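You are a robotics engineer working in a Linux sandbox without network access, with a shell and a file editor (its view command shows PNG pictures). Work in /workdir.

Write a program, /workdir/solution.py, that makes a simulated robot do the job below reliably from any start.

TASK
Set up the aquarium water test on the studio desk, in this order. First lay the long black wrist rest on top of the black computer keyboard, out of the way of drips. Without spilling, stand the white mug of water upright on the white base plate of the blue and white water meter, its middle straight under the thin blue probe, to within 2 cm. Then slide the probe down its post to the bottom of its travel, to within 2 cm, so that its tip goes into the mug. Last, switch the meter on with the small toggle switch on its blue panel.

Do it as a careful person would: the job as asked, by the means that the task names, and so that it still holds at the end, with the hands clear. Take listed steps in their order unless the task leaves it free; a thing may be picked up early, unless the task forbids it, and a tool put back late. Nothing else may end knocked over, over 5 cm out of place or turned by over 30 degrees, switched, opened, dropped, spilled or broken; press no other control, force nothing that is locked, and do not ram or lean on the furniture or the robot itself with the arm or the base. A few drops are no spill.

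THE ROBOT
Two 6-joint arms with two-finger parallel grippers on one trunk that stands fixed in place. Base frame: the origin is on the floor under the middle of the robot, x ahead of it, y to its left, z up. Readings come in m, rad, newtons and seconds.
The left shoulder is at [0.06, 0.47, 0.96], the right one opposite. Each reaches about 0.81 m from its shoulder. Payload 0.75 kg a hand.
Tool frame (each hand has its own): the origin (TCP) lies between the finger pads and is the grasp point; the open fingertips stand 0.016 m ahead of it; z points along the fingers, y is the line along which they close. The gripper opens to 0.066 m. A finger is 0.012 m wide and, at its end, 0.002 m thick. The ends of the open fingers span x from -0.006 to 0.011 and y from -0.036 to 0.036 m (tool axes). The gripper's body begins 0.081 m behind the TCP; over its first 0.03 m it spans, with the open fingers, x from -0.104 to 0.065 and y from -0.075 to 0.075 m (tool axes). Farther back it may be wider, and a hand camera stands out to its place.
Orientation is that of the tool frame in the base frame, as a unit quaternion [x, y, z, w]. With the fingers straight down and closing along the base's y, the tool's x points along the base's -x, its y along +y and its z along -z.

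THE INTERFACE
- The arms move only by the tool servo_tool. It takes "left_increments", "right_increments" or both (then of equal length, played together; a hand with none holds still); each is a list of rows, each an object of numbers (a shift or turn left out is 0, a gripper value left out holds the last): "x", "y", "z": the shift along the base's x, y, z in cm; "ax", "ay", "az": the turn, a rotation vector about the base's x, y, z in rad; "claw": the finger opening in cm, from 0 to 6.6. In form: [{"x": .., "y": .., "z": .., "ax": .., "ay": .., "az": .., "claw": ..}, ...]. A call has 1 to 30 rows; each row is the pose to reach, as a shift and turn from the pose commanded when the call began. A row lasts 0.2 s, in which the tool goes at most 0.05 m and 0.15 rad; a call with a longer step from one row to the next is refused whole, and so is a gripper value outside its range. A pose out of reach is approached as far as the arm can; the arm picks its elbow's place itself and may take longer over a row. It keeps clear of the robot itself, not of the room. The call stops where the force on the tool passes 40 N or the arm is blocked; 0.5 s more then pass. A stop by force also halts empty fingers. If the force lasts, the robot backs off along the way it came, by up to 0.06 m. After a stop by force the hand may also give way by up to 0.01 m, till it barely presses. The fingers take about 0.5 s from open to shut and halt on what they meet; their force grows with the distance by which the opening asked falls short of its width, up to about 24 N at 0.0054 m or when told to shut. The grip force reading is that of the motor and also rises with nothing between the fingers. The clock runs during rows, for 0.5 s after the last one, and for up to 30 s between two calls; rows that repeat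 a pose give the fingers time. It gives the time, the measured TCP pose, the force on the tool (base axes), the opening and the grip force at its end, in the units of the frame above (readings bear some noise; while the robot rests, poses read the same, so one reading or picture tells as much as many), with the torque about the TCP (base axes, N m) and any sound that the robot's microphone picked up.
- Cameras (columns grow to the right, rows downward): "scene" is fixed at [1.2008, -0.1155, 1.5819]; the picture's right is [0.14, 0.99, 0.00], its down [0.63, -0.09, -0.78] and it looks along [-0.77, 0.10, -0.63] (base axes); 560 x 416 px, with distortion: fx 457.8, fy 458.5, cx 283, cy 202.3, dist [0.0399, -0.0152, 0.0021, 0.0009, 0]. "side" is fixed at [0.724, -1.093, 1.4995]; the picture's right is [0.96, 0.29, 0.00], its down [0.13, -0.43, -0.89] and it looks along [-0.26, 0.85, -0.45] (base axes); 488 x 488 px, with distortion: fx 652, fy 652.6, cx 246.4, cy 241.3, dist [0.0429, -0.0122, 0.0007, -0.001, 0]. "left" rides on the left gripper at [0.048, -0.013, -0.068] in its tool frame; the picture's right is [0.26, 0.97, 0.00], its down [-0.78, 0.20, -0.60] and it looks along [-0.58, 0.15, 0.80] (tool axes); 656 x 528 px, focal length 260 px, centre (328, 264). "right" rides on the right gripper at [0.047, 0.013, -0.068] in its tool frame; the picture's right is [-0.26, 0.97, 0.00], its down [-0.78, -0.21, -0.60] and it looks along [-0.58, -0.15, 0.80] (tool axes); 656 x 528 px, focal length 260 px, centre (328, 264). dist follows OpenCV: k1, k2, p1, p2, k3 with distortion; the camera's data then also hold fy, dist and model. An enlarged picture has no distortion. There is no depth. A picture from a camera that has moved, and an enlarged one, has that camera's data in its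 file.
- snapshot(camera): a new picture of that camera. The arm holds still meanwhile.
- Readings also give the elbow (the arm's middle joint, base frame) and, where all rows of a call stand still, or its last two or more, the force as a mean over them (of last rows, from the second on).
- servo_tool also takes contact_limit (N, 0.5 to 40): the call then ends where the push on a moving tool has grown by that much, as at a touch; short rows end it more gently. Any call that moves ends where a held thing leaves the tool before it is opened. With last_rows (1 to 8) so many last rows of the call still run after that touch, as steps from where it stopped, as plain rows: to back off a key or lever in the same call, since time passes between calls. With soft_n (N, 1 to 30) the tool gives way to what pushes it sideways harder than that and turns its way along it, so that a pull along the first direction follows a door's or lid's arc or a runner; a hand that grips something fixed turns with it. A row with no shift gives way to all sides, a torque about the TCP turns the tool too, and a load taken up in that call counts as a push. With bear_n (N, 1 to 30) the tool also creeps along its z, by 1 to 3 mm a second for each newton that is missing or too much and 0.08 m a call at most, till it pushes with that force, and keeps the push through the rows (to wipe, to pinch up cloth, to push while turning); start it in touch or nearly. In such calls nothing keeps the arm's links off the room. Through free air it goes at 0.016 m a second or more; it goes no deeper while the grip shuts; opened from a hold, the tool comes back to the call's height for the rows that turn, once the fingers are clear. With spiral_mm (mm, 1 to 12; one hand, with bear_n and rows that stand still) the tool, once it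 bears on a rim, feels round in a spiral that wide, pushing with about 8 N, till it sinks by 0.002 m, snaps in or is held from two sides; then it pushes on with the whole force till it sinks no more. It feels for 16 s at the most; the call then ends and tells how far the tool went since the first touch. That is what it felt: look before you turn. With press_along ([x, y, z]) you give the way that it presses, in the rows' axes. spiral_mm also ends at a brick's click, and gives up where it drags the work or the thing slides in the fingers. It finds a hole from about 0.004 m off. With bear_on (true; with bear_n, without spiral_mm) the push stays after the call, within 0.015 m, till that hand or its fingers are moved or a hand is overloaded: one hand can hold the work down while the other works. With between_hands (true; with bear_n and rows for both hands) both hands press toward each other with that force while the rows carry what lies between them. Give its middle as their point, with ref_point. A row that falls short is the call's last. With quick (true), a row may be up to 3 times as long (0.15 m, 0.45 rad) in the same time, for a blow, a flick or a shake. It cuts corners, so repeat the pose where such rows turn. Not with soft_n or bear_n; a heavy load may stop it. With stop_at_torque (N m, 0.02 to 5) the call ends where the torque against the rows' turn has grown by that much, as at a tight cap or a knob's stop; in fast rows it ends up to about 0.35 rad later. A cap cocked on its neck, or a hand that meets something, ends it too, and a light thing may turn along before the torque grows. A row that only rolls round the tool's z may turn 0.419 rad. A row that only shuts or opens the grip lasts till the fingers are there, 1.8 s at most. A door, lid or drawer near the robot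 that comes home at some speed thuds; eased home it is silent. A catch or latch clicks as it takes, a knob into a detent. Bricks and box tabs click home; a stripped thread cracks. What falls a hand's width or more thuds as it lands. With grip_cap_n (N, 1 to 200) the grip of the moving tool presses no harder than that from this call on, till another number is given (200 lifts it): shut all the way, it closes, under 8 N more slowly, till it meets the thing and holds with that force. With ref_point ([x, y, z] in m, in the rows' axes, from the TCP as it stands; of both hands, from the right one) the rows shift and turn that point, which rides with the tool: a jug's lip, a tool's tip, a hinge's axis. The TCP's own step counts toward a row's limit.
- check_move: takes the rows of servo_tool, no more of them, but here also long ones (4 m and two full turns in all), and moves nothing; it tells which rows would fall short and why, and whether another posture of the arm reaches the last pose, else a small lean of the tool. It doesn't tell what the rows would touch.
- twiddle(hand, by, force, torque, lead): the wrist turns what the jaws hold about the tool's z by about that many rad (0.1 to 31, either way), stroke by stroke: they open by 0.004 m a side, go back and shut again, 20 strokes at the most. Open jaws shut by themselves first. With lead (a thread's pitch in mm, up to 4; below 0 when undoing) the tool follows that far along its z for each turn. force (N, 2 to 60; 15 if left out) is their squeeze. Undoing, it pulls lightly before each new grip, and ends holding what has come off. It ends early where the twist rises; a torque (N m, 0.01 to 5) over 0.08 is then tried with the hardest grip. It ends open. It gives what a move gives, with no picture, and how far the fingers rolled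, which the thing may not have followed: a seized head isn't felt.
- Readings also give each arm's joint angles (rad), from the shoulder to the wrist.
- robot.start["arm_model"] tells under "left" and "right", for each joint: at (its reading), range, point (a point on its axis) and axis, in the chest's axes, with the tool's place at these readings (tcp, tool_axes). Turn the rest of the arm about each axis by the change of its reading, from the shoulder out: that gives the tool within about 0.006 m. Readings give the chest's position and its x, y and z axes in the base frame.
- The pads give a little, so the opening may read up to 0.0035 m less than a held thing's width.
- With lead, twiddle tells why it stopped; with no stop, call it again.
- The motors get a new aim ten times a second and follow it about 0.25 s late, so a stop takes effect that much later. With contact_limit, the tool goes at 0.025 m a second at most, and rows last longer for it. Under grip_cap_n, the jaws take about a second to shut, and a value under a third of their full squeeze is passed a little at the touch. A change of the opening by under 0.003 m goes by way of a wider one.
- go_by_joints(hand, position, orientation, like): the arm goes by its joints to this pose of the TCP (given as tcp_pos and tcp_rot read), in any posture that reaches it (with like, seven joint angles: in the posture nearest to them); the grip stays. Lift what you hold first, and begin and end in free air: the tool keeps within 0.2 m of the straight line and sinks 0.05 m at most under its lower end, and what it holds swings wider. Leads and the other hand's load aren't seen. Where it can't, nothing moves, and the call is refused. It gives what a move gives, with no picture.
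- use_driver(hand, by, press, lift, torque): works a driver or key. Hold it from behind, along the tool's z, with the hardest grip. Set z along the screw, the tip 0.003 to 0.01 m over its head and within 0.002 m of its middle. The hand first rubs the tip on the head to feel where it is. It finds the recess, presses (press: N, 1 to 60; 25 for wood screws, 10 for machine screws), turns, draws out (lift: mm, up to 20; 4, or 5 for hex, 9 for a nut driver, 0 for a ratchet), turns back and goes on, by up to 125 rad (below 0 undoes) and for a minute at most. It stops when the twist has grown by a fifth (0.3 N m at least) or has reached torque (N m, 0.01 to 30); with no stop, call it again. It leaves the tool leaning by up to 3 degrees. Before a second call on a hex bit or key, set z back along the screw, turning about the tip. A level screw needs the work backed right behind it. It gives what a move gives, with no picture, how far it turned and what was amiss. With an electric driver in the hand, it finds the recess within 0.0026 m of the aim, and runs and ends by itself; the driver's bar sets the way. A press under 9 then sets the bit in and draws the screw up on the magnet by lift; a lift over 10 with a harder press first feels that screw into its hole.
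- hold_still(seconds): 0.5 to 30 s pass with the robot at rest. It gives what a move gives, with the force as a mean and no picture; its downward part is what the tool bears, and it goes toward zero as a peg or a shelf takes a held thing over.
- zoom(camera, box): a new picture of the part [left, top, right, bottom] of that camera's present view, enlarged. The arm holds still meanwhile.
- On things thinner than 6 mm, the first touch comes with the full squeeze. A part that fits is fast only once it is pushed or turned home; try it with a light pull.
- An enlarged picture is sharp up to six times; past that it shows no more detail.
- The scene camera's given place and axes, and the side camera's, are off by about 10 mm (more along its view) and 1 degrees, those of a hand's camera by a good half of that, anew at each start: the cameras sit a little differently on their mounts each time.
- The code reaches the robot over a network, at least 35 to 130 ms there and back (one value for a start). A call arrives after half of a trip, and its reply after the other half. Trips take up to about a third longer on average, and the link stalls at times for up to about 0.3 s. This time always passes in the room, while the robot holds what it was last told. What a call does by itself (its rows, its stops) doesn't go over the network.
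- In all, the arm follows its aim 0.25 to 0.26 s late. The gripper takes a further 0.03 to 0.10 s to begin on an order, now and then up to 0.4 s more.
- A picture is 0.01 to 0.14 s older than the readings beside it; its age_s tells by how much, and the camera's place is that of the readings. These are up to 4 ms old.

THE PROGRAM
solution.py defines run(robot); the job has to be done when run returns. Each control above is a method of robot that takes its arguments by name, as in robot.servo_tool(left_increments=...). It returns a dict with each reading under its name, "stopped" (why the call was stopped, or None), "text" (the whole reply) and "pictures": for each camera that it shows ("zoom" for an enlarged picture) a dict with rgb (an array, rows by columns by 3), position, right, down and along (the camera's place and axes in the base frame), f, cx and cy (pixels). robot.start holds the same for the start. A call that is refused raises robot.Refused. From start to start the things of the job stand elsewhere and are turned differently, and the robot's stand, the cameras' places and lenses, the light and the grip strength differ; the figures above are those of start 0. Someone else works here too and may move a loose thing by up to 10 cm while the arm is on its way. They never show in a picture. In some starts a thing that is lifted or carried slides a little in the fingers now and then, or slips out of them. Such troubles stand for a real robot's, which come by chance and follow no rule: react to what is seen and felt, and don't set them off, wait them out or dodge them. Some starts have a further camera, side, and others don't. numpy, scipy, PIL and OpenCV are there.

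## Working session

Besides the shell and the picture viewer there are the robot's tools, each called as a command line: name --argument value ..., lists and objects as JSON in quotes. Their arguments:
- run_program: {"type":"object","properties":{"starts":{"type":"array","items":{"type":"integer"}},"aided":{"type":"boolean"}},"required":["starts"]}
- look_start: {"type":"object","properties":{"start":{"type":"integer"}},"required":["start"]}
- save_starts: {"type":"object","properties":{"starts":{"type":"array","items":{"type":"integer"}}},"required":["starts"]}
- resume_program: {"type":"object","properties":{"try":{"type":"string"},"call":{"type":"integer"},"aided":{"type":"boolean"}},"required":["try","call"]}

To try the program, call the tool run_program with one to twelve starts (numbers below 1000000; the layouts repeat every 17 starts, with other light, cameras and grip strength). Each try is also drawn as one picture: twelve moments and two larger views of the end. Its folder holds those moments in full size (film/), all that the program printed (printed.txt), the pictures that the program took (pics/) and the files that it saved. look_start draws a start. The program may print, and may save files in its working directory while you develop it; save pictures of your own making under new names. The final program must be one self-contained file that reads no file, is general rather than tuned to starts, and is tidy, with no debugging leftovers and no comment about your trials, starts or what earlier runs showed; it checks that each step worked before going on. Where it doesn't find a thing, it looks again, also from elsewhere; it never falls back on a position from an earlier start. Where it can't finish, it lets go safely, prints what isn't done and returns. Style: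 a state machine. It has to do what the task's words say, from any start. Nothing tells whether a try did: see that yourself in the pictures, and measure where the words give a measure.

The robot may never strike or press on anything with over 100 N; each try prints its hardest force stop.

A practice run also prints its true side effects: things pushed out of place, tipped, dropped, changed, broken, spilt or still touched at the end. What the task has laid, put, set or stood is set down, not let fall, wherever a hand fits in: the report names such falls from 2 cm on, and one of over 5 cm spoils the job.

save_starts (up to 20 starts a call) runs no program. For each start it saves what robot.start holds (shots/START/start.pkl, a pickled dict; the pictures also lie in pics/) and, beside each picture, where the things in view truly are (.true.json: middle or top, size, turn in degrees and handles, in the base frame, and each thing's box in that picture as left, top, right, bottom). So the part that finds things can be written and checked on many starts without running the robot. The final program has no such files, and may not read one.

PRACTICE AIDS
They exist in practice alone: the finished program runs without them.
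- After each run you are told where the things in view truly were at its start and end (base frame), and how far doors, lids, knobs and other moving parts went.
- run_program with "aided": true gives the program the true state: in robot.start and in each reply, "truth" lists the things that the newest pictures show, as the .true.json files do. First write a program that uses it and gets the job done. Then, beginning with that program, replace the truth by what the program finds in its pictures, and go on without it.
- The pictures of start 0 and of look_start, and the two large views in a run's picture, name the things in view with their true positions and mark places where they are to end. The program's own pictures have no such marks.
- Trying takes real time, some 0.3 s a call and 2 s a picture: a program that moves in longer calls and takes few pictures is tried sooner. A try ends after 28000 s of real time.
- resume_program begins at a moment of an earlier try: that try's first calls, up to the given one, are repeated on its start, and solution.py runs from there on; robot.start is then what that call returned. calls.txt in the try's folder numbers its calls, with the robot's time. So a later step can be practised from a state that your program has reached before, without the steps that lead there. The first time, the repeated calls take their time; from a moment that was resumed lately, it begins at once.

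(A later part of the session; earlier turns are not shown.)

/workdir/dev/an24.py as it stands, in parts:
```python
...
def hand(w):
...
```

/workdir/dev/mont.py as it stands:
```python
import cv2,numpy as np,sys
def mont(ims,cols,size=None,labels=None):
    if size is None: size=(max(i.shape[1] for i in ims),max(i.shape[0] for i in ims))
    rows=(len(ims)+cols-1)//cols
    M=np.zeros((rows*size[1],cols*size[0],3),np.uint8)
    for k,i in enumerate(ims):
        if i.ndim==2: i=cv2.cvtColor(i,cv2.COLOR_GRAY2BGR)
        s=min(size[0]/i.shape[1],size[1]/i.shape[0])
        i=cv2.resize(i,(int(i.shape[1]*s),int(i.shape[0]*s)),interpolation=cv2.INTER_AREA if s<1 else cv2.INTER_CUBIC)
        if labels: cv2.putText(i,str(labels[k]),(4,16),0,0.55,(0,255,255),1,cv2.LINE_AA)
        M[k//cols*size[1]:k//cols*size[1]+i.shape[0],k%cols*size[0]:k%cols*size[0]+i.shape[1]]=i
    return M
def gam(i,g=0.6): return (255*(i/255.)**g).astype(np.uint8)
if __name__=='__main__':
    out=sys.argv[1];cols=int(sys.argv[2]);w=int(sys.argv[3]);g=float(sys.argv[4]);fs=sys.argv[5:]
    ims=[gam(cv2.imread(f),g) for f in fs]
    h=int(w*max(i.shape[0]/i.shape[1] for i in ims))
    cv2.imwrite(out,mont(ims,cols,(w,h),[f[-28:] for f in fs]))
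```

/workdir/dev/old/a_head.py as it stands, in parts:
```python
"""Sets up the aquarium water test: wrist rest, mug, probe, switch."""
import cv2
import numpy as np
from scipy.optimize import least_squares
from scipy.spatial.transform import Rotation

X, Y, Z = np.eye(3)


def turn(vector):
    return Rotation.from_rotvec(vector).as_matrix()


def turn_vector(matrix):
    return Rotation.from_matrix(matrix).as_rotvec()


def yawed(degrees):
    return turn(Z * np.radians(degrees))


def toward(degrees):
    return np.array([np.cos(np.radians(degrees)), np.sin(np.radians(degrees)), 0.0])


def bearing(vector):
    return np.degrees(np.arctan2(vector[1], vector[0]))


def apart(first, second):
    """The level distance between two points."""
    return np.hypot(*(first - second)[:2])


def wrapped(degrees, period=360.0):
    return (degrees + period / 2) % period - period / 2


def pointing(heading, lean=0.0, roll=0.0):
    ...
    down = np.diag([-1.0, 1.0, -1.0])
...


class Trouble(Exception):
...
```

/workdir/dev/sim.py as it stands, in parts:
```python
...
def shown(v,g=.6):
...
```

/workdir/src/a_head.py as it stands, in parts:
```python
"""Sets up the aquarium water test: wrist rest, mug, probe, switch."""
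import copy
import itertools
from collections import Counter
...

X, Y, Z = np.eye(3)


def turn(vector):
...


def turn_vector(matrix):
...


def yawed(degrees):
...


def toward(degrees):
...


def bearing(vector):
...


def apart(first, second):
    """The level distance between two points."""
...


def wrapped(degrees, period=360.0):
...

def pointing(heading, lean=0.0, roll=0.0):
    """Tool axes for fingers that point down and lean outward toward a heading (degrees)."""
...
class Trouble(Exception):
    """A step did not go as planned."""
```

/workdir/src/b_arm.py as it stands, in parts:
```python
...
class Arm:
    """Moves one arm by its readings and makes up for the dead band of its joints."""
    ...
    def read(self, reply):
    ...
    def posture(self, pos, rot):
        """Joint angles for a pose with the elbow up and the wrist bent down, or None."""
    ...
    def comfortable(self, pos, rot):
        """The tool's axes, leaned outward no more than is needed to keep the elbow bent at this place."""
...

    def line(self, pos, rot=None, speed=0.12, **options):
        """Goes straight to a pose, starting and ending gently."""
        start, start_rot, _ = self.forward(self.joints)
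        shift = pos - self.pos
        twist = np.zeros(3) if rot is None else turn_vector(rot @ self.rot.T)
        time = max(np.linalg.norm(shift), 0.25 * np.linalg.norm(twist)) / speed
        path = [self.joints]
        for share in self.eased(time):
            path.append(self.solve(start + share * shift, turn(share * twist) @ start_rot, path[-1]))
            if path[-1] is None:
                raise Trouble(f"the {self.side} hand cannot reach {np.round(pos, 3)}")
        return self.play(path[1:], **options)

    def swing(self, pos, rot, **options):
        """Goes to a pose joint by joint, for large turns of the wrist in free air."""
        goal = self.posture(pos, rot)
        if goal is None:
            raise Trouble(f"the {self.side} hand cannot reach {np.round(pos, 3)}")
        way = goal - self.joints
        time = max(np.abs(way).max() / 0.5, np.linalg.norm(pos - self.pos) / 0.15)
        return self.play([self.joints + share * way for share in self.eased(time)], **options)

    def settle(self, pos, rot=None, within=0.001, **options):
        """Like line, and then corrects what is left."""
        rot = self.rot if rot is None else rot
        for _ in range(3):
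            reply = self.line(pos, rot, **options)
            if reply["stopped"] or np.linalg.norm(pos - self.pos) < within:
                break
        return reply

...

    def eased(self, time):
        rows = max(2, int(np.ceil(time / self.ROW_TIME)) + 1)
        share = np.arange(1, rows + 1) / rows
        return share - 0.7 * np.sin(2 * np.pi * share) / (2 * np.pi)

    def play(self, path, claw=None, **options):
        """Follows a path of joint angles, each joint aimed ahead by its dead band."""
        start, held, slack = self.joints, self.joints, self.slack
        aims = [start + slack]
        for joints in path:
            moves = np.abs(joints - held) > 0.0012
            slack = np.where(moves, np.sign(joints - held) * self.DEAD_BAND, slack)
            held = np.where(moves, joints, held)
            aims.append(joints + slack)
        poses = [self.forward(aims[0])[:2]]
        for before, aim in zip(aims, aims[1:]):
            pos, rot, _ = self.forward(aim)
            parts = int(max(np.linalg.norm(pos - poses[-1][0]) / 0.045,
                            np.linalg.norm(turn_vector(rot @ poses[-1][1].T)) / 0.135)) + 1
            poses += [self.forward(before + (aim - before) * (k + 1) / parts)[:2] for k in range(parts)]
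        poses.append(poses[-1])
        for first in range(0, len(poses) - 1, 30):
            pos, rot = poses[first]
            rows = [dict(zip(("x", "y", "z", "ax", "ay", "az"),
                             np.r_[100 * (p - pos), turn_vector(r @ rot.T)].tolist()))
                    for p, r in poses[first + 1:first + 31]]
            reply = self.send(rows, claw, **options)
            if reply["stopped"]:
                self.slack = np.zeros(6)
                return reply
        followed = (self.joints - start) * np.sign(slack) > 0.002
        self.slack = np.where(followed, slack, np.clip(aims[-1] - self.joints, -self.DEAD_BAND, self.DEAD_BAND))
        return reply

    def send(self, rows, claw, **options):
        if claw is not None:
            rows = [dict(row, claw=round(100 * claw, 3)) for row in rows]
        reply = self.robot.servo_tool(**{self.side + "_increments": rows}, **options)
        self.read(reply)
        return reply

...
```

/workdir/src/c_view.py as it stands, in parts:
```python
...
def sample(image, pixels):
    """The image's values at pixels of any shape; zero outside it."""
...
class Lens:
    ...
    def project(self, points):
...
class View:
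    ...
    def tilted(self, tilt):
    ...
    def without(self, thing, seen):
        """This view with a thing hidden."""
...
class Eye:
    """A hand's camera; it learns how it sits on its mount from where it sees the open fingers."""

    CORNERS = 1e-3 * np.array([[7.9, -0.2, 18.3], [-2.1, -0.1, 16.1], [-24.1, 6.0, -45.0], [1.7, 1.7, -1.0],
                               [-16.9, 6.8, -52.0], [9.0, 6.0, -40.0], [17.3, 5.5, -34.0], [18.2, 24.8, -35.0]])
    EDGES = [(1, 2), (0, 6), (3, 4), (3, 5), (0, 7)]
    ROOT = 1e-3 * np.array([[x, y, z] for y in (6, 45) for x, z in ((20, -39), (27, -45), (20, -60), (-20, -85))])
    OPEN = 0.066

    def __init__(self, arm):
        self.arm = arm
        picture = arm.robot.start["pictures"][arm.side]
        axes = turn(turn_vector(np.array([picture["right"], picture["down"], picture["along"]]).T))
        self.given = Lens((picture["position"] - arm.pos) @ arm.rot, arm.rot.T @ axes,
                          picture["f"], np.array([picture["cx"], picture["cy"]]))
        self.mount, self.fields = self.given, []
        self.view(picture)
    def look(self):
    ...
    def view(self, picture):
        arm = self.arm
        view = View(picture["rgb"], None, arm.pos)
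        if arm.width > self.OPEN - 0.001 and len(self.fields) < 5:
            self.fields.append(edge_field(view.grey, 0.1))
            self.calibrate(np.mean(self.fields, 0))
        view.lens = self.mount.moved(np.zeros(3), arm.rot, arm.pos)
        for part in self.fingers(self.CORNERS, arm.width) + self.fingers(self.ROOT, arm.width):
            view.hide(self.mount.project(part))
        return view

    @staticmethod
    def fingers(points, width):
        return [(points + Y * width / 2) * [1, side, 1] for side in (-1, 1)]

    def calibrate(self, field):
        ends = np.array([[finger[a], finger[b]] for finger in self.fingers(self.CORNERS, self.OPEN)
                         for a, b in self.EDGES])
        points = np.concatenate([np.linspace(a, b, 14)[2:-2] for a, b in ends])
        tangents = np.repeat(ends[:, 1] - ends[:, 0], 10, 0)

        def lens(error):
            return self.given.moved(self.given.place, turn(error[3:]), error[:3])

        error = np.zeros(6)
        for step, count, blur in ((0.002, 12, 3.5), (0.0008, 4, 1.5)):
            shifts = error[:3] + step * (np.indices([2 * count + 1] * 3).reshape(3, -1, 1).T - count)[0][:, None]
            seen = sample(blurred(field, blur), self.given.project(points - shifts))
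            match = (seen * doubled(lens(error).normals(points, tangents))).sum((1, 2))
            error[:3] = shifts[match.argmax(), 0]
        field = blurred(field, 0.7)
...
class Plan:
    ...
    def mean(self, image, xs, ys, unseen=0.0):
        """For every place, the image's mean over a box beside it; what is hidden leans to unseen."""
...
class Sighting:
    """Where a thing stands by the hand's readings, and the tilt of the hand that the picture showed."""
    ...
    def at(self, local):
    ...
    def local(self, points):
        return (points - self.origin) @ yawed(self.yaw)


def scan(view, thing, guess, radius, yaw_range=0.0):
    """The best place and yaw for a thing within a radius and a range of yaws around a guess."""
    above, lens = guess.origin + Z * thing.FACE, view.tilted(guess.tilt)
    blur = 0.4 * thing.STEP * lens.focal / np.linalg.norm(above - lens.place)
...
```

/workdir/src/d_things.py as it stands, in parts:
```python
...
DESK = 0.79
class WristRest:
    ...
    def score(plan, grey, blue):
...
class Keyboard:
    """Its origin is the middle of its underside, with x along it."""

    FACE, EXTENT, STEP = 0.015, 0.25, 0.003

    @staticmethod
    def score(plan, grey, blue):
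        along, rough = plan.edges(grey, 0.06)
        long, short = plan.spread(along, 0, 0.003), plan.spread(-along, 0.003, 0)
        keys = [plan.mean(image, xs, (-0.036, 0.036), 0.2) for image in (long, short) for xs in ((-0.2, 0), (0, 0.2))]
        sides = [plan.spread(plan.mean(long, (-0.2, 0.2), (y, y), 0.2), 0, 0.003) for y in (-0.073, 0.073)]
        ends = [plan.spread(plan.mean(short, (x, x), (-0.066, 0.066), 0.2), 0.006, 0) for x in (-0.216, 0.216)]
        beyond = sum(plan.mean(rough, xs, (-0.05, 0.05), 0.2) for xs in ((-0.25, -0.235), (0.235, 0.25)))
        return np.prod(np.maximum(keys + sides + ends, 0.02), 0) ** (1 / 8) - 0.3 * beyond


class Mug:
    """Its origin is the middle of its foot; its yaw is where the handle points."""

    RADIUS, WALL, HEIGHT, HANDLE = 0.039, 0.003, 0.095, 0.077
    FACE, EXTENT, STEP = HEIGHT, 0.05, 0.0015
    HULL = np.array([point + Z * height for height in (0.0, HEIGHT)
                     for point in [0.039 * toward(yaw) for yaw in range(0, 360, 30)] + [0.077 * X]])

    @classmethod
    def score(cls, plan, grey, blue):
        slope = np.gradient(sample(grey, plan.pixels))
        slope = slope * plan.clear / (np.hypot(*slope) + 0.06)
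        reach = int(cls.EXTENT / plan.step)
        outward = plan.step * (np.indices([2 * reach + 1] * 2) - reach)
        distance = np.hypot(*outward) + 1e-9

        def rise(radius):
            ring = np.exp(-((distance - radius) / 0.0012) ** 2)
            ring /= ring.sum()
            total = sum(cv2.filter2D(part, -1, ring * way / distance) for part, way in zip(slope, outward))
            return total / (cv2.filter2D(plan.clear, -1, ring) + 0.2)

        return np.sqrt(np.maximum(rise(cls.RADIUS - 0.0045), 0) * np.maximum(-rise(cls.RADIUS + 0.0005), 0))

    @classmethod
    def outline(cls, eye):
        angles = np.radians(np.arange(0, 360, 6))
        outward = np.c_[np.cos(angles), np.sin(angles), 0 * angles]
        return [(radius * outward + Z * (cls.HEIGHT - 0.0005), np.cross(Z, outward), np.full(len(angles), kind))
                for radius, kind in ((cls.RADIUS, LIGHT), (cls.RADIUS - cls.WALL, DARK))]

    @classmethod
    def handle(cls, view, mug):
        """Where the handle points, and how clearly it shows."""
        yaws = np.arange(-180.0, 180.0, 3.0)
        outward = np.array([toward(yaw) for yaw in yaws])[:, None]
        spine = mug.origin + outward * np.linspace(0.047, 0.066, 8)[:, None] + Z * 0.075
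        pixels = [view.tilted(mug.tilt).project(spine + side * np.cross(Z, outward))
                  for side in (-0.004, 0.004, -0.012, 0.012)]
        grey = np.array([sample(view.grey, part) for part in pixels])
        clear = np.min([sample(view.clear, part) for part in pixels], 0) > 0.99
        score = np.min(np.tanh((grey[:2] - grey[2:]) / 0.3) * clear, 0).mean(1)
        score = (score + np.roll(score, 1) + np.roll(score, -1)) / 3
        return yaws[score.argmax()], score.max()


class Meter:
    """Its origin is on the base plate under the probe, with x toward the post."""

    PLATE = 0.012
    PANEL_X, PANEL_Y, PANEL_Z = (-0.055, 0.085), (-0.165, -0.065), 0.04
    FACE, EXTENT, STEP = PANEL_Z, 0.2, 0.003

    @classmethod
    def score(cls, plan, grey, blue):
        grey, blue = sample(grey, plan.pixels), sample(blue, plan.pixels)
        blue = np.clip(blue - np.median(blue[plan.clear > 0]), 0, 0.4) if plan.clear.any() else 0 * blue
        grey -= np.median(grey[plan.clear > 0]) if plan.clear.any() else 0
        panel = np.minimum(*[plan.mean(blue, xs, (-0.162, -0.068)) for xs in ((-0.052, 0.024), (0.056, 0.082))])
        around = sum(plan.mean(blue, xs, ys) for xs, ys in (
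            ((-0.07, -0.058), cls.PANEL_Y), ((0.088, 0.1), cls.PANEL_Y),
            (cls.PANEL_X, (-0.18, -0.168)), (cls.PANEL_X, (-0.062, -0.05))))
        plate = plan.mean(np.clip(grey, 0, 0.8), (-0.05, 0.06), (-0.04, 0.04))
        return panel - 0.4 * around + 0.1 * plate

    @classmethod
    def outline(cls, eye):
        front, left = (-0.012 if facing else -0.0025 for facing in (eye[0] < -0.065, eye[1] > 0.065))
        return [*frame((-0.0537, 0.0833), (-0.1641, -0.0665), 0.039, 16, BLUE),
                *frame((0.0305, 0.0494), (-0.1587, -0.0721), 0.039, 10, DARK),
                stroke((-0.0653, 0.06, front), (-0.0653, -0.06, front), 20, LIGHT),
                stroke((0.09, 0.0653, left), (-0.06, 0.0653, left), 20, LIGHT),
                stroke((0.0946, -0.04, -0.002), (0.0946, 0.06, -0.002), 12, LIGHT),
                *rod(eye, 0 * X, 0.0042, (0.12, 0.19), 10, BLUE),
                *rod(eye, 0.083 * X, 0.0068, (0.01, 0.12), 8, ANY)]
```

```bash
cd /workdir; python3 - <<'E'
p='src/b_arm.py';s=open(p).read()
s=s.replace('''        return self.play(path[1:], **options)
''','''        self.play(path[1:], claw)
''').replace("def line(self, pos, rot=None, speed=0.12, **options):","def line(self, pos, rot=None, speed=0.12, claw=None):")
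s=s.replace("def swing(self, pos, rot, **options):","def swing(self, pos, rot):").replace('''        return self.play([self.joints + share * way for share in self.eased(time)], **options)
''','''        self.play([self.joints + share * way for share in self.eased(time)], OPEN)
''')
a=s.index('    def settle(');b=s.index('    def eased(')
s=s[:a]+'''    def settle(self, pos, rot, within=0.001, speed=0.12, claw=None):
        """Like line, and then corrects what is left."""
        for _ in range(3):
            self.line(pos, rot, speed, claw)
            if np.linalg.norm(pos - self.pos) < within:
                break

    def lower(self, floor):
        """Lowers what the hand holds until it stands on something, at most to the height of floor."""
        while self.pos[2] > floor + 0.002:
            before = self.pos[2]
            self.line(self.pos - Z * min(0.007, before - floor + 0.002), speed=0.03)
            if before - self.pos[2] < 0.002:
                break

    def withdraw(self, distance=0.05):
        """Draws the hand back along its fingers."""
        pos = self.pos - distance * self.rot[:, 2]
        self.line(pos, self.comfortable(pos, self.rot), speed=0.06)

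'''+s[b:]
s=s.replace("def play(self, path, claw=None, **options):","def play(self, path, claw):")
s=s.replace('''            reply = self.send(rows, claw, **options)
            if reply["stopped"]:
                self.slack = np.zeros(6)
                return reply
''','''            self.send(rows, claw)
''')
s=s.replace('''self.DEAD_BAND))
        return reply
''','''self.DEAD_BAND))
''')
a=s.index('    def send(')
s=s[:a]+'''    def send(self, rows, claw):
        if claw is not None:
            rows = [dict(row, claw=round(100 * claw, 3)) for row in rows]
        reply = self.robot.servo_tool(**{self.side + "_increments": rows})
        self.read(reply)
        if reply["stopped"]:
            self.slack = np.zeros(6)
            raise Trouble(f"the {self.side} hand was stopped ({reply['stopped']})")

    def grip(self, width):
        """Sets the opening of the fingers and waits for them."""
        self.send([{"x": 0.0}] * 5, width)
'''
open(p,'w').write(s)
p='src/a_head.py';s=open(p).read()
s=s.replace("X, Y, Z = np.eye(3)\n","X, Y, Z = np.eye(3)\nOPEN = 0.066\n")
s+='''

def require(holds, otherwise):
    if not holds:
        raise Trouble(otherwise)
'''
open(p,'w').write(s)
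p='src/c_view.py';s=open(p).read()
s=s.replace("    OPEN = 0.066\n","").replace("self.OPEN","OPEN")
open(p,'w').write(s)
p='src/d_things.py';s=open(p).read()
s=s.replace('''    FACE, EXTENT, STEP = PANEL_Z, 0.2, 0.003
''','''    FACE, EXTENT, STEP = PANEL_Z, 0.2, 0.003
    KNOB, CARRIAGE, TRAVEL = np.array([-0.008, 0.0, 0.263]), 0.231, 0.103
    PIVOT, LEVER, THROW = np.array([-0.015, -0.09, PANEL_Z]), 0.026, np.radians(25)
''')
s+='''
    @classmethod
    def drop(cls, view, meter):
        """How far down the probe is, by where its blue rod meets the carriage in a view from the side."""
        lens = view.tilted(meter.tilt)
        eye = meter.local(lens.place)
        heights = np.arange(0.06, 0.27, 0.001)
        beside = toward(bearing(eye) + 90) * np.arange(-0.006, 0.0061, 0.001)[:, None, None]
        blue = sample(view.blue, lens.project(meter.at(beside + Z * heights[:, None])))
        blue = np.clip(blue.max(0) - np.median(view.blue), 0, 0.6)
        ends = np.convolve(blue, np.r_[-np.ones(20), 0, np.ones(20)] / 20, "valid")
        top = heights[20 + ends.argmax()]
        require(ends.max() > 0.1, "the probe does not show")
        return cls.CARRIAGE - top - 0.009 * (eye[2] - top) / abs(eye[1])

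    @classmethod
    def is_on(cls, view, meter):
        """Whether the end of the switch's lever hides the blue panel on the far side, not on the near one."""
        patch = np.array(list(itertools.product((-0.002, 0, 0.002), (-0.002, 0, 0.002), [cls.LEVER])))
        ends = np.array([cls.PIVOT + patch @ turn(Y * angle).T for angle in (-cls.THROW, cls.THROW)])
        off, on = sample(view.blue, view.tilted(meter.tilt).project(meter.at(ends))).mean(1)
        require(abs(off - on) > 0.1, "the switch does not show")
        return on < off
'''
open(p,'w').write(s)
E
cat > src/e_job.py <<'E'


# ---------------------------------------------------------------- the job

class Hold:
    """A thing in a hand."""

    def __init__(self, arm, seen):
        self.arm, self.seen, self.pos, self.rot = arm, seen, arm.pos, arm.rot

    def pose(self, origin, yaw):
        """The hand's position and axes that put the thing there."""
        change = yawed(yaw - self.seen.yaw)
        return origin + change @ (self.pos - self.seen.origin), change @ self.rot

    def now(self):
        """Where the thing is if it has kept its place in the hand."""
        change = self.arm.rot @ self.rot.T
        return Sighting(self.arm.pos + change @ (self.seen.origin - self.pos),
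                        self.seen.yaw + np.degrees(turn_vector(change)[2]), self.seen.tilt)


class Job:
    """The state machine: each state is a method that acts, checks and returns the next state."""

    STEPS = ("laying the wrist rest on the keyboard", "standing the mug under the probe",
             "lowering the probe", "switching the meter on")
    VISITS = 8

    LEFT_VIEWS = [((0.36, 0.34, 1.13), 0), ((0.47, 0.33, 1.13), 0), ((0.41, 0.22, 1.16), 0), ((0.41, 0.46, 1.16), 0)]
    RIGHT_VIEWS = [((0.31, -0.15, 1.12), 10), ((0.39, -0.24, 1.15), 0), ((0.41, -0.33, 1.16), 0), ((0.38, -0.02, 1.15), 20)]
    FINGERTIP = np.array([0.008, 0.0, 0.018])
    STAGE, SEAT = np.array([-0.115, 0.075, 0.0]), np.array([-0.04, 0.04, 0.0])

    def __init__(self, robot):
        self.robot = robot
        self.left, self.right = Arm(robot, "left"), Arm(robot, "right")
        self.left_eye, self.right_eye = Eye(self.left), Eye(self.right)
        self.visits, self.done = Counter(), 0
        self.rest = self.keyboard = self.meter = self.mug = self.drop = self.hold = None
        self.floor, self.desk = 0.0, np.inf

    def run(self):
        state = self.find_rest
        while state:
            self.visits[state] += 1
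            if self.visits[state] > self.VISITS:
                state = self.finish
            try:
                state = state()
            except (Trouble, self.robot.Refused) as trouble:
                print(f"{state.__name__}: {trouble}")
                state = self.recover

    def recover(self):
        self.let_go()
        return self.find_meter if self.done else self.find_rest

    def finish(self):
        self.let_go()
        with contextlib.suppress(Trouble, self.robot.Refused):
            self.park(self.right if self.done else self.left)
        print("Not done: " + "; ".join(self.STEPS[self.done:]) if self.STEPS[self.done:] else "The job is done.")

    def let_go(self):
        """Sets down what the working hand holds, opens it and draws it back."""
        arm = self.right if self.done else self.left
        with contextlib.suppress(Trouble, self.robot.Refused):
            if self.hold and arm.width > 0.003:
                arm.lower(self.floor)
        self.hold = None
        with contextlib.suppress(Trouble, self.robot.Refused):
            arm.grip(max(0.03, min(OPEN, arm.width + 0.02)))
            if arm.pos[2] < DESK + 0.3:
                arm.withdraw()

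    def park(self, arm):
        self.rise(arm)
        pos, heading = ((0.33, 0.47, 1.13), 20) if arm is self.left else self.RIGHT_VIEWS[0]
        arm.swing(np.array(pos), self.survey_axes(arm, heading))

    def rise(self, arm):
        """Takes a low hand up and toward its shoulder, clear of all that stands on the desk."""
        height = DESK + (0.2 if arm is self.left else 0.32)
        if arm.pos[2] < height:
            pos = np.r_[arm.pos[:2] + 0.04 * toward(bearing(arm.points[0] - arm.pos))[:2], height]
            arm.line(pos, arm.comfortable(pos, arm.rot))

    def survey_axes(self, arm, heading):
        return pointing(heading) if arm is self.left else pointing(heading, 35, 180)

    def survey(self, eye, state, first):
        """Views of the desk from above; each visit of a state begins at another one."""
        views = self.LEFT_VIEWS if eye.arm is self.left else self.RIGHT_VIEWS
        self.rise(eye.arm)
        for index in range(len(views)):
            pos, heading = views[(first + self.visits[state] - 1 + index) % len(views)]
            eye.arm.swing(np.array(pos), self.survey_axes(eye.arm, heading))
            yield eye.look()

    # the wrist rest

    def find_rest(self):
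        for view in self.survey(self.left_eye, self.find_rest, 0):
            self.rest = scan(view, WristRest, Sighting((0.46, 0.33, DESK), 90), 0.28, 60)
            if self.rest.score > 0.17:
                return self.find_keyboard
        raise Trouble("the wrist rest does not show")

    def find_keyboard(self):
        for view in self.survey(self.left_eye, self.find_keyboard, 1):
            rest = scan(view, WristRest, self.rest, 0.04, 6)
            keyboard = scan(view.without(WristRest, rest), Keyboard, Sighting((0.55, 0.33, DESK), 90), 0.24, 40)
            if keyboard.score > 0.14:
                break
        else:
            raise Trouble("the keyboard does not show")
        pos = keyboard.origin + [-0.03, -0.03, 0.19]
        self.left.swing(pos, self.left.comfortable(pos, pointing(keyboard.yaw, -10)))
        view = self.left_eye.look()
        rest = scan(view, WristRest, self.rest, 0.04, 6)
        self.keyboard = scan(view.without(WristRest, rest), Keyboard, keyboard, 0.05, 8)
        require(self.keyboard.score > 0.16, "the keyboard is not where it was")
        return self.grasp_rest

    def grasp_rest(self):
        arm, rest = self.left, self.rest
        for height in (0.14, 0.075, 0.045):
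            pos = rest.origin + Z * height
            arm.settle(pos, arm.comfortable(pos, rest.axes(rest.yaw, -10)), within=height / 40, claw=OPEN)
            view = self.left_eye.look()
            if height > 0.1:
                rest = fit(view, WristRest, scan(view, WristRest, rest, 0.05, 10))
            else:
                rest = fit(view, WristRest, rest, (6, 4, 3), 0.03, 0.005)
            require(rest.score > 0.7, "the wrist rest is not where it was")
        # Close to the keyboard, the far finger draws the wrist rest away from it on the way down.
        draw = 0.007 if -0.14 < rest.local(self.keyboard.origin)[1] < -0.08 else 0.0
        arm.line(rest.at([0, 0.001, 0.029]), speed=0.04)
        arm.line(rest.at([0, 0.001 + draw, 0.021]), speed=0.03)
        rest = fit(self.left_eye.look(), WristRest, rest, (18, 12, 6, 4, 3), 0.02, 0.003)
        require(rest.score > 0.6 and rest.local(arm.pos)[2] < 0.028, "the fingers are not around the wrist rest")
        arm.grip(0)
        require(0.052 < arm.width < 0.064, "the fingers missed the wrist rest")
        self.desk = min(self.desk, rest.origin[2])
        self.floor = arm.pos[2] - rest.origin[2] + self.desk
        self.hold = Hold(arm, Sighting(rest.at(Y * rest.local(arm.pos)[1]), rest.yaw, rest.tilt))
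        return self.lay_rest

    def lay_rest(self):
        arm, hold, keyboard = self.left, self.hold, self.keyboard

        def go(origin, yaw, height, speed):
            pos, rot = hold.pose(np.r_[origin[:2], self.desk + height], yaw)
            arm.line(arm.reachable(pos, rot), rot, speed)
            require(arm.width > 0.05, "the wrist rest slipped out")

        go(hold.seen.origin, hold.seen.yaw, 0.044, 0.06)
        for _ in range(3):
            go(keyboard.origin, keyboard.yaw, 0.042, 0.08)
            view = self.left_eye.look().without(WristRest, hold.now())
            keyboard.tilt = hold.seen.tilt
            near, anywhere = (scan(view, Keyboard, keyboard, *ranges) for ranges in ((0.025, 4), (0.12, 20)))
            if anywhere.score < max(0.14, near.score + 0.03):
                break
            keyboard = anywhere
        go(keyboard.origin, keyboard.yaw, Keyboard.KEYS, 0.04)
        self.rest, self.keyboard, self.hold = hold.now(), keyboard, None
        arm.grip(OPEN)
        arm.withdraw(0.04)
        return self.check_rest

    def check_rest(self):
        pos = self.rest.origin + [-0.03, -0.04, 0.19]
        self.left.line(pos, self.left.comfortable(pos, self.rest.axes(self.rest.yaw, -10)))
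        view = self.left_eye.look()
        rest = fit(view, WristRest, scan(view, WristRest, self.rest, 0.05, 10))
        self.keyboard.tilt = rest.tilt
        keyboard = scan(view.without(WristRest, rest), Keyboard, self.keyboard, 0.12, 14)
        along, across, _ = np.abs(keyboard.local(rest.origin))
        require(rest.score > 0.6 and keyboard.score > 0.15, "the wrist rest and the keyboard do not show")
        require(along < 0.06 and across < 0.035 and abs(rest.yaw - keyboard.yaw) < 12,
                "the wrist rest is not squarely on the keyboard")
        self.park(self.left)
        self.done = 1
        return self.find_meter

    # the meter and the mug

    def find_meter(self):
        for view in self.survey(self.right_eye, self.find_meter, 1):
            meter = scan(view, Meter, Sighting((0.54, -0.25, DESK + Meter.PLATE), 0), 0.22, 40)
            self.meter = fit(view, Meter, meter, (12, 8, 5, 3, 2))
            if meter.score > 0.12 and self.meter.score > 0.45:
                return (self.check_mug, self.check_probe, self.check_switch)[self.done - 1]
        raise Trouble("the meter does not show")

    def watch_meter(self, local, heading, lean=35, claw=OPEN):
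        """Takes the hand to a place beside the meter and finds the meter anew from there."""
        self.right.line(self.meter.at(local), self.meter.axes(self.meter.yaw + heading, lean, 180), claw=claw)
        view = self.right_eye.look()
        meter = fit(view, Meter, scan(view, Meter, self.meter, 0.03, 4), (12, 8, 5, 3, 2), 0.03, 0.005)
        require(meter.score > 0.45, "the meter is not where it was")
        self.meter = meter
        return view

    def check_mug(self):
        view = self.watch_meter(((-0.08, 0.05, 0.3), (-0.1, 0.07, 0.24))[self.visits[self.check_mug] % 2], -25)
        meter = self.meter
        rim = scan(view, Mug, Sighting(meter.origin, self.mug.yaw if self.mug else 0, meter.tilt), 0.08)
        mug = fit(view, Mug, rim, (5, 3, 2), 0.003, 0.002)
        if not (self.mug and rim.score > 0.22 and mug.score > 0.4 and Meter.bears(meter.local(mug.origin))):
            return self.find_mug
        self.mug = mug
        if max(apart(mug.origin, meter.origin), apart(mug.at(Mug.MIDDLE), meter.origin)) > 0.015:
            return self.slide_mug
        self.done = 2
        return self.check_probe

    def find_mug(self):
        for view in self.survey(self.right_eye, self.find_mug, 0):
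            rim = scan(view, Mug, Sighting((0.45, -0.12, DESK), 0, self.meter.tilt), 0.3)
            if rim.score > 0.25:
                self.mug = fit(view, Mug, rim, (4, 3, 2), 0.01, 0.005)
                self.mug.yaw = Mug.handle(view, self.mug)
                require(not Meter.bears(self.meter.local(self.mug.origin)), "the mug is on the plate already")
                return self.grasp_mug
        raise Trouble("the mug does not show")

    def plan_grip(self):
        """The hand's heading at the mug, and the turn that brings the mug's handle clear of the meter."""
        mug, plans = self.mug, []
        for heading in range(-40, 61, 5):
            pos = mug.origin + Mug.grip(heading)
            if abs(wrapped(mug.yaw - heading - 90)) > 45 and self.right.posture(pos, mug.axes(heading, 25, 180)) is not None:
                for last in range(-35, 11, 5):
                    change = self.meter.yaw + last - heading
                    cost = 10 * Meter.handle_clash(mug.yaw + change - self.meter.yaw) + abs(heading - 15) + last
                    plans.append((cost, heading, change))
        require(plans, "the mug is out of reach")
        return min(plans)[1:]

    def grasp_mug(self):
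        arm, mug = self.right, self.mug
        heading, _ = self.plan_grip()
        pos = mug.origin + Mug.grip(heading) + Z * 0.14 - 0.03 * toward(heading)
        arm.line(pos, arm.comfortable(pos, mug.axes(heading, 25, 180)))
        view = self.right_eye.look()
        rim = scan(view, Mug, mug, 0.05)
        self.mug = mug = fit(view, Mug, rim, (5, 3, 2), 0.01, 0.005)
        require(rim.score > 0.25 and mug.score > 0.4, "the mug is not where it was")
        mug.yaw = Mug.handle(view, mug)
        heading, self.change = self.plan_grip()
        rot = mug.axes(heading, 25, 180)
        for height, claw in ((0.052, OPEN), (0.0, 0.04)):
            arm.settle(mug.origin + Mug.grip(heading) + Z * height, rot, within=0.003, speed=0.06, claw=claw)
            mug = fit(self.right_eye.look(), Mug, mug, (10, 6, 4, 3), 0.01, 0.005)
            require(mug.score > 0.4, "the mug is not where it was")
        arm.grip(0)
        require(0.002 < arm.width < 0.014, "the fingers missed the mug's wall")
        self.floor = arm.pos[2]
        self.hold = Hold(arm, fit(self.right_eye.look(), Mug, mug, (12, 8, 4, 3), 0.005, 0.003))
        return self.carry_mug

    def carry_mug(self):
        arm, hold = self.right, self.hold
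        start, yaw = self.meter.local(hold.seen.origin), hold.seen.yaw + self.change
        desk = hold.seen.origin[2]

        def go(local, yaw, height, speed=0.06):
            arm.line(*hold.pose(np.r_[self.meter.at(local)[:2], desk + height], yaw), speed)
            require(arm.width > 0.002, "the mug slipped out")

        def watch():
            """Looks how the mug hangs in the fingers, and whether the meter is still in its place."""
            view = self.right_eye.look()
            mug = fit(view, Mug, hold.now(), (18, 12, 6, 4, 3), 0.005, 0.006)
            require(mug.score > 0.4 and hold.now().origin[2] - mug.origin[2] < 0.008, "the mug slides in the fingers")
            meter = fit(view.without(Mug, mug), Meter, self.meter, (18, 12, 8, 5, 3, 2), 0.01, 0.003)
            require(meter.score > 0.45, "the meter is not where it was")
            self.meter = meter

        go(start, hold.seen.yaw, 0.024, 0.04)
        if start[0] > self.STAGE[0] + 0.01:
            go([self.STAGE[0], start[1], 0], hold.seen.yaw, 0.024)
        go(self.STAGE, yaw, 0.024)
        require(Meter.handle_clash(yaw - self.meter.yaw) < 8, "the mug needs another grip to turn its handle")
        watch()
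        go(self.SEAT, yaw, 0.024)
        watch()
        go(self.SEAT, yaw, Meter.PLATE - 0.002, 0.03)
        arm.lower(self.floor + Meter.PLATE - 0.004)
        self.mug, self.hold = hold.now(), None
        arm.grip(0.03)
        arm.withdraw()
        return self.check_mug

    def slide_mug(self):
        """Pushes the mug under the probe with both fingertips, low on its wall."""
        arm, mug = self.right, self.mug
        aim = self.meter.origin - (mug.at(Mug.MIDDLE) - mug.origin) / 2
        heading = self.meter.yaw + np.clip(wrapped(bearing(aim - mug.origin) - self.meter.yaw), -75, 0)
        way = toward(heading)
        length = (aim - mug.origin) @ way
        require(length > 0.002, "the mug cannot be pushed to its place")
        rot = self.meter.axes(heading, 35, 180)
        touch = mug.origin - 0.0335 * way + Z * 0.02 - pointing(heading, 35, 180) @ self.FINGERTIP
        arm.line(touch - 0.025 * way + Z * 0.11, rot, claw=0.04)
        arm.settle(touch - 0.015 * way, rot, within=0.002, speed=0.08)
        arm.line(touch + length * way, rot, speed=0.03)
        arm.withdraw()
        return self.check_mug

    # the probe and the switch

    def check_probe(self):
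        self.drop = Meter.drop(self.watch_meter((-0.08, -0.1, 0.3), 0), self.meter)
        if self.drop < Meter.TRAVEL - 0.012:
            return self.lower_probe
        self.done = 3
        return self.check_switch

    def lower_probe(self):
        arm, drop = self.right, max(0.0, self.drop)
        self.watch_meter((-0.05, 0.005, 0.31), -10)
        knob, rot = self.meter.at(Meter.KNOB - Z * drop), self.meter.axes(self.meter.yaw - 10, 35, 180)
        arm.line(knob - 0.04 * rot[:, 2], rot, claw=0.04)
        arm.settle(knob, rot, within=0.0015, speed=0.05)
        arm.grip(0)
        require(0.01 < arm.width < 0.022, "the fingers missed the probe's knob")
        arm.line(arm.pos - Z * (Meter.TRAVEL - drop + 0.008), rot, speed=0.04)
        arm.grip(0.04)
        arm.withdraw(0.1)
        return self.check_probe

    def check_switch(self):
        view = self.watch_meter((-0.055, -0.1, 0.15), 0, 30)
        if not Meter.is_on(view, self.meter):
            return self.flip_switch
        self.done = 4
        return self.finish

    def flip_switch(self):
        """Comes down well before the lever and pushes it over with the edge of the shut fingers."""
        arm = self.right
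        behind = Meter.PIVOT - pointing(0, 27, 180) @ self.FINGERTIP
        self.watch_meter(behind + [-0.035, 0, 0.05], 0, 27, claw=0.003)
        self.watch_meter(behind + [-0.035, 0, 0.016], 0, 27, claw=0.003)
        rot = self.meter.axes(self.meter.yaw, 27, 180)
        arm.settle(self.meter.at(behind + [-0.025, 0, 0.014]), rot, within=0.0015, speed=0.04)
        arm.line(self.meter.at(behind + [0.006, 0, 0.014]), rot, speed=0.03)
        arm.line(self.meter.at(behind + [-0.025, 0, 0.03]), rot, speed=0.05)
        return self.check_switch


def run(robot):
    Job(robot).run()
E
python3 - <<'E'
p='/workdir/src/a_head.py';s=open(p).read()
s=s.replace('import copy\n','import contextlib\nimport copy\n');open(p,'w').write(s)
p='/workdir/src/c_view.py';s=open(p).read()
s=s.replace('''        return (points - self.origin) @ yawed(self.yaw)
''','''        return (points - self.origin) @ yawed(self.yaw)

    def axes(self, heading, lean, roll=0.0):
        """The tool's axes, as they must read for the fingers to truly point that way."""
        return turn(-self.tilt) @ pointing(heading, lean, roll)
''');open(p,'w').write(s)
p='/workdir/src/b_arm.py';s=open(p).read()
s=s.replace('''    def line(self''','''    def reachable(self, pos, rot):
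        """The position, drawn toward the shoulder by up to 2 cm if the elbow would be too straight there."""
        for shift in np.arange(0, 0.021, 0.004):
            drawn = pos + shift * toward(bearing(self.points[0] - pos))
            joints = self.posture(drawn, rot)
            if joints is not None and joints[2] > 0.45:
                break
        return drawn

    def line(self''');open(p,'w').write(s)
p='/workdir/src/d_things.py';s=open(p).read()
s=s.replace('''    FACE, EXTENT, STEP = 0.015, 0.25, 0.003
''','''    KEYS = 0.018
    FACE, EXTENT, STEP = 0.015, 0.25, 0.003
''')
s=s.replace('''    RADIUS, WALL, HEIGHT, HANDLE = 0.039, 0.003, 0.095, 0.077
''','''    RADIUS, WALL, HEIGHT = 0.039, 0.003, 0.095
    MIDDLE = 0.019 * X
''')
s=s.replace('''        """Where the handle points, and how clearly it shows."""''','''        """Where the handle points."""''').replace('''        return yaws[score.argmax()], score.max()
''','''        return yaws[score.argmax()]

    @classmethod
    def grip(cls, heading):
        """From the mug's origin to where a hand with this heading pinches its wall."""
        return (cls.RADIUS - cls.WALL / 2) * toward(heading + 90) + Z * (cls.HEIGHT - 0.012)
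''')
s=s.replace('''    @classmethod
    def drop(''','''    @staticmethod
    def bears(local):
        """Whether a mug with its middle here stands on the plate."""
        return -0.058 < local[0] < 0.06 and -0.04 < local[1] < 0.058

    @staticmethod
    def handle_clash(yaw):
        """By how many degrees a mug's handle misses the directions free of the housing, the post and the fingers."""
        return max(0.0, min(abs(wrapped(yaw + 168)) - 28, abs(wrapped(yaw - 65)) - 35))

    @classmethod
    def drop(''')
open(p,'w').write(s)
E
cat > dev/rec.py <<'E'


_run = run
_LOG = []
class _Rec:
    def __init__(s, robot):
        s._r = robot; s.start = robot.start; s.Refused = robot.Refused; s.log = [('start', {}, robot.start)]; s.truth = {}; s._note(robot.start)
    def _note(s, rep):
        for t in rep.get('truth', []): s.truth[t['name']] = t
    def __getattr__(s, name):
        def call(**k):
            rep = getattr(s._r, name)(**k); s.log.append((name, k, rep)); s._note(rep); _LOG.append(('call', len(s.log) - 1))
            extra = [l for l in rep['text'].split('\n') if not l.startswith(('left_', 'right_', 'chest', 't:', 'left joints', 'right joints', 'taken', 'zoom', 'truth')) and 'times; it has' not in l]
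            if extra or rep.get('stopped'): print('   [%d] %s %s' % (len(s.log) - 1, rep.get('stopped'), ' | '.join(extra)[:200]))
            return rep
        return call
def _wrap(f):
    def g(view, thing, guess, *a):
        r = f(view, thing, guess, *a); _LOG.append((f.__name__, thing.__name__, copy.deepcopy(vars(guess)), a, copy.deepcopy(vars(r)))); return r
    return g
scan, fit = _wrap(scan), _wrap(fit)
def _state(n):
    f = getattr(Job, n)
    def g(self):
        _LOG.append(('state', n)); return f(self)
    g.__name__ = n; setattr(Job, n, g)
for _n in [n for n in vars(Job) if n.split('_')[0] in ('find', 'grasp', 'lay', 'check', 'carry', 'slide', 'lower', 'flip', 'recover', 'finish')]: _state(_n)
def run(robot):
    import pickle
    np.set_printoptions(precision=4, suppress=True, linewidth=200)
    r = _Rec(robot)
    try: _run(r)
    finally: pickle.dump(r.log, open('log.pkl', 'wb')); pickle.dump(_LOG, open('trace.pkl', 'wb'))
E
cat > dev/an27.py <<'E'
from sim import *
V={v.call:v for v in views('runs/008_start8','right')}
tilt=np.radians([4.5,0,0])
for c in (39,61,72,74,76,94,96,99,101,105,107,115):
    v=V[c];S=np.array(v.truth['water meter sample stand']['top']);g=Sighting(S+[.008,.006,.006],4,tilt)
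    s=scan(v,Meter,g,.03,4);m=fit(v,Meter,s,(12,8,5,3,2),.03,.005)
    o='%d scan %.2f %s fit %.2f/%d %s %s %.1f'%(c,s.score,(s.origin-S).round(3),m.score,m.count,(m.origin-S).round(3),np.degrees(m.tilt[:2]).round(1),m.yaw)
    for f in(Meter.drop,Meter.is_on):
        try:o+=' %s'%np.round(f(v,m),4)
        except Trouble as e:o+=' -'
    print(o)
for c in (50,53,56):
    v=V[c];S=np.array(v.truth['water meter sample stand']['top']);g=Sighting(S+[.008,.006,.006],4,tilt);t=v.truth['mug']
    mug=Sighting(np.array(t['centre'])-.019*toward(t['yaw'])-Z*.0475+[.004,.002,.003],t['yaw']+4,tilt)
    mug=fit(v,Mug,mug,(18,12,6,4,3),.005,.006);m=fit(v.without(Mug,mug),Meter,g,(18,12,8,5,3,2),.01,.003);print(c,mug.score,mug.origin-v.hand,m.score,m.count,m.origin-S,m.yaw)
E
python3 dev/an27.py
```

```text
Traceback (most recent call last):
numpy._core._exceptions._UFuncOutputCastingError: Cannot cast ufunc 'multiply' output from dtype('float64') to dtype('bool') with casting rule 'same_kind'

During handling of the above exception, another exception occurred:

Traceback (most recent call last):
  File "/workdir/dev/an27.py", line 9, in <module>
    try:o+=' %s'%np.round(f(v,m),4)
                 ~~~~~~~~^^^^^^^^^^
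numpy._core._exceptions._UFuncOutputCastingError: Cannot cast ufunc 'multiply' output from dtype('float64') to dtype('bool') with casting rule 'same_kind'
```

```bash
cd /workdir; sed -i "s/np.round(f(v,m),4)/round(float(f(v,m)),4)/" dev/an27.py; python3 dev/an27.py
```

```text
39 scan 0.34 [0.012 0.004 0.006] fit 0.90/173 [0.007 0.007 0.006] [4.8 0.7] 3.8 -0.1742 0.0
61 scan 0.29 [0.006 0.01  0.006] fit 0.71/102 [0.009 0.006 0.008] [ 4.4 -0.5] 4.0 0.0184 0.0
72 scan 0.31 [0.009 0.013 0.006] fit 0.77/110 [0.009 0.006 0.007] [ 4.5 -0.5] 4.2 0.0157 0.0
74 scan 0.36 [0.006 0.001 0.006] fit 0.93/178 [0.008 0.004 0.007] [ 5.1 -0.7] 3.9 -0.2276 0.0
76 scan 0.33 [ 0.004 -0.002  0.006] fit 0.79/138 [0.002 0.    0.005] [ 5.  -0.1] 4.1 -16.2581 0.0
94 scan 0.34 [0.003 0.004 0.006] fit 0.81/153 [0.005 0.006 0.006] [ 5.1 -0.2] 4.1 0.0182 0.0
96 scan 0.30 [0.006 0.01  0.006] fit 0.76/109 [0.008 0.008 0.008] [ 4.5 -0.5] 3.8 0.0879 0.0
99 scan 0.35 [-0.012  0.005  0.006] fit 0.79/138 [-0.008  0.007  0.002] [ 5.4 -0.5] 5.3 0.1013 0.0
101 scan 0.35 [-0.015  0.007  0.006] fit 0.82/107 [-0.008  0.008  0.002] [ 5.9 -0.5] 5.4 0.1023 0.0
105 scan 0.28 [-0.021  0.006  0.006] fit 0.28/28 [-0.023  0.004  0.005] [3.6 2.8] 3.6 - -
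107 scan 0.28 [-0.021  0.008  0.006] fit 0.51/52 [-0.013  0.004  0.003] [ 3.4 -0.3] 6.4 0.1331 0.0
115 scan 0.36 [-0.012  0.008  0.006] fit 0.79/135 [-0.009  0.01   0.002] [ 5.7 -0.5] 6.3 0.1009 0.0
50 0.3770491803278688 [ 0.0119 -0.0339 -0.086 ] 0.35294117647058826 6 [0.0073 0.014  0.006 ] 4.865681603641444
53 0.3728813559322034 [-0.0189 -0.0299 -0.0843] 0.9565217391304348 22 [0.0066 0.0023 0.0034] 5.078410417383736
56 0.36666666666666664 [-0.0187 -0.0299 -0.084 ] 0.85 17 [0.0055 0.0024 0.006 ] 5.127147683085022
```

```bash
cd /workdir; cat > dev/an28.py <<'E'
from sim import *
V={v.call:v for v in views('runs/008_start8','right')}
tilt=np.radians([4.5,0,0]);ims=[]
for c in (41,43,45,47,53,74):
    v=V[c];t=v.truth['mug']
    mug=Sighting(np.array(t['centre'])-.019*toward(t['yaw'])-Z*.0475+[.004,.002,.003],t['yaw']+4,tilt);g=mug
    mug=fit(v,Mug,mug,(18,12,6,4,3),.005,.006);print(c,mug.score,mug.count,mug.origin-g.origin,np.degrees(mug.tilt),Mug.handle(v,mug),t['yaw'])
    u=v.tilted(tilt).project(mug.origin+Z*.095).astype(int);im=cv2.resize(shown(v,.8),None,fx=2,fy=2,interpolation=cv2.INTER_CUBIC);draw(im,v,mug,Mug,k=2)
    im=cv2.copyMakeBorder(im,330,330,330,330,0);ims.append(im[2*u[1]:2*u[1]+660,2*u[0]:2*u[0]+660])
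cv2.imwrite('dev/m1.png',mont(ims,3))
E
python3 dev/an28.py
```

```text
41 0.6814159292035398 77 [0.0053 0.0007 0.0077] [4.4749 0.0719 0.    ] -84.0 -90.0
43 0.6736842105263158 64 [ 0.0044 -0.0012  0.0013] [4.5829 0.1148 0.    ] 54.0 -90.0
45 0.4772727272727273 42 [ 0.0035 -0.0005 -0.0003] [4.7213 0.0674 0.    ] 57.0 -90.0
47 0.36065573770491804 22 [ 0.0032 -0.0008 -0.0014] [ 4.5826 -0.046   0.    ] 57.0 -88.0
53 0.3728813559322034 22 [ 0.     -0.0033  0.0016] [4.5239 0.1024 0.    ] -129.0 -136.0
74 0.85 102 [0.0008 0.0007 0.0041] [ 4.5997 -0.0051  0.    ] -141.0 -145.0
```

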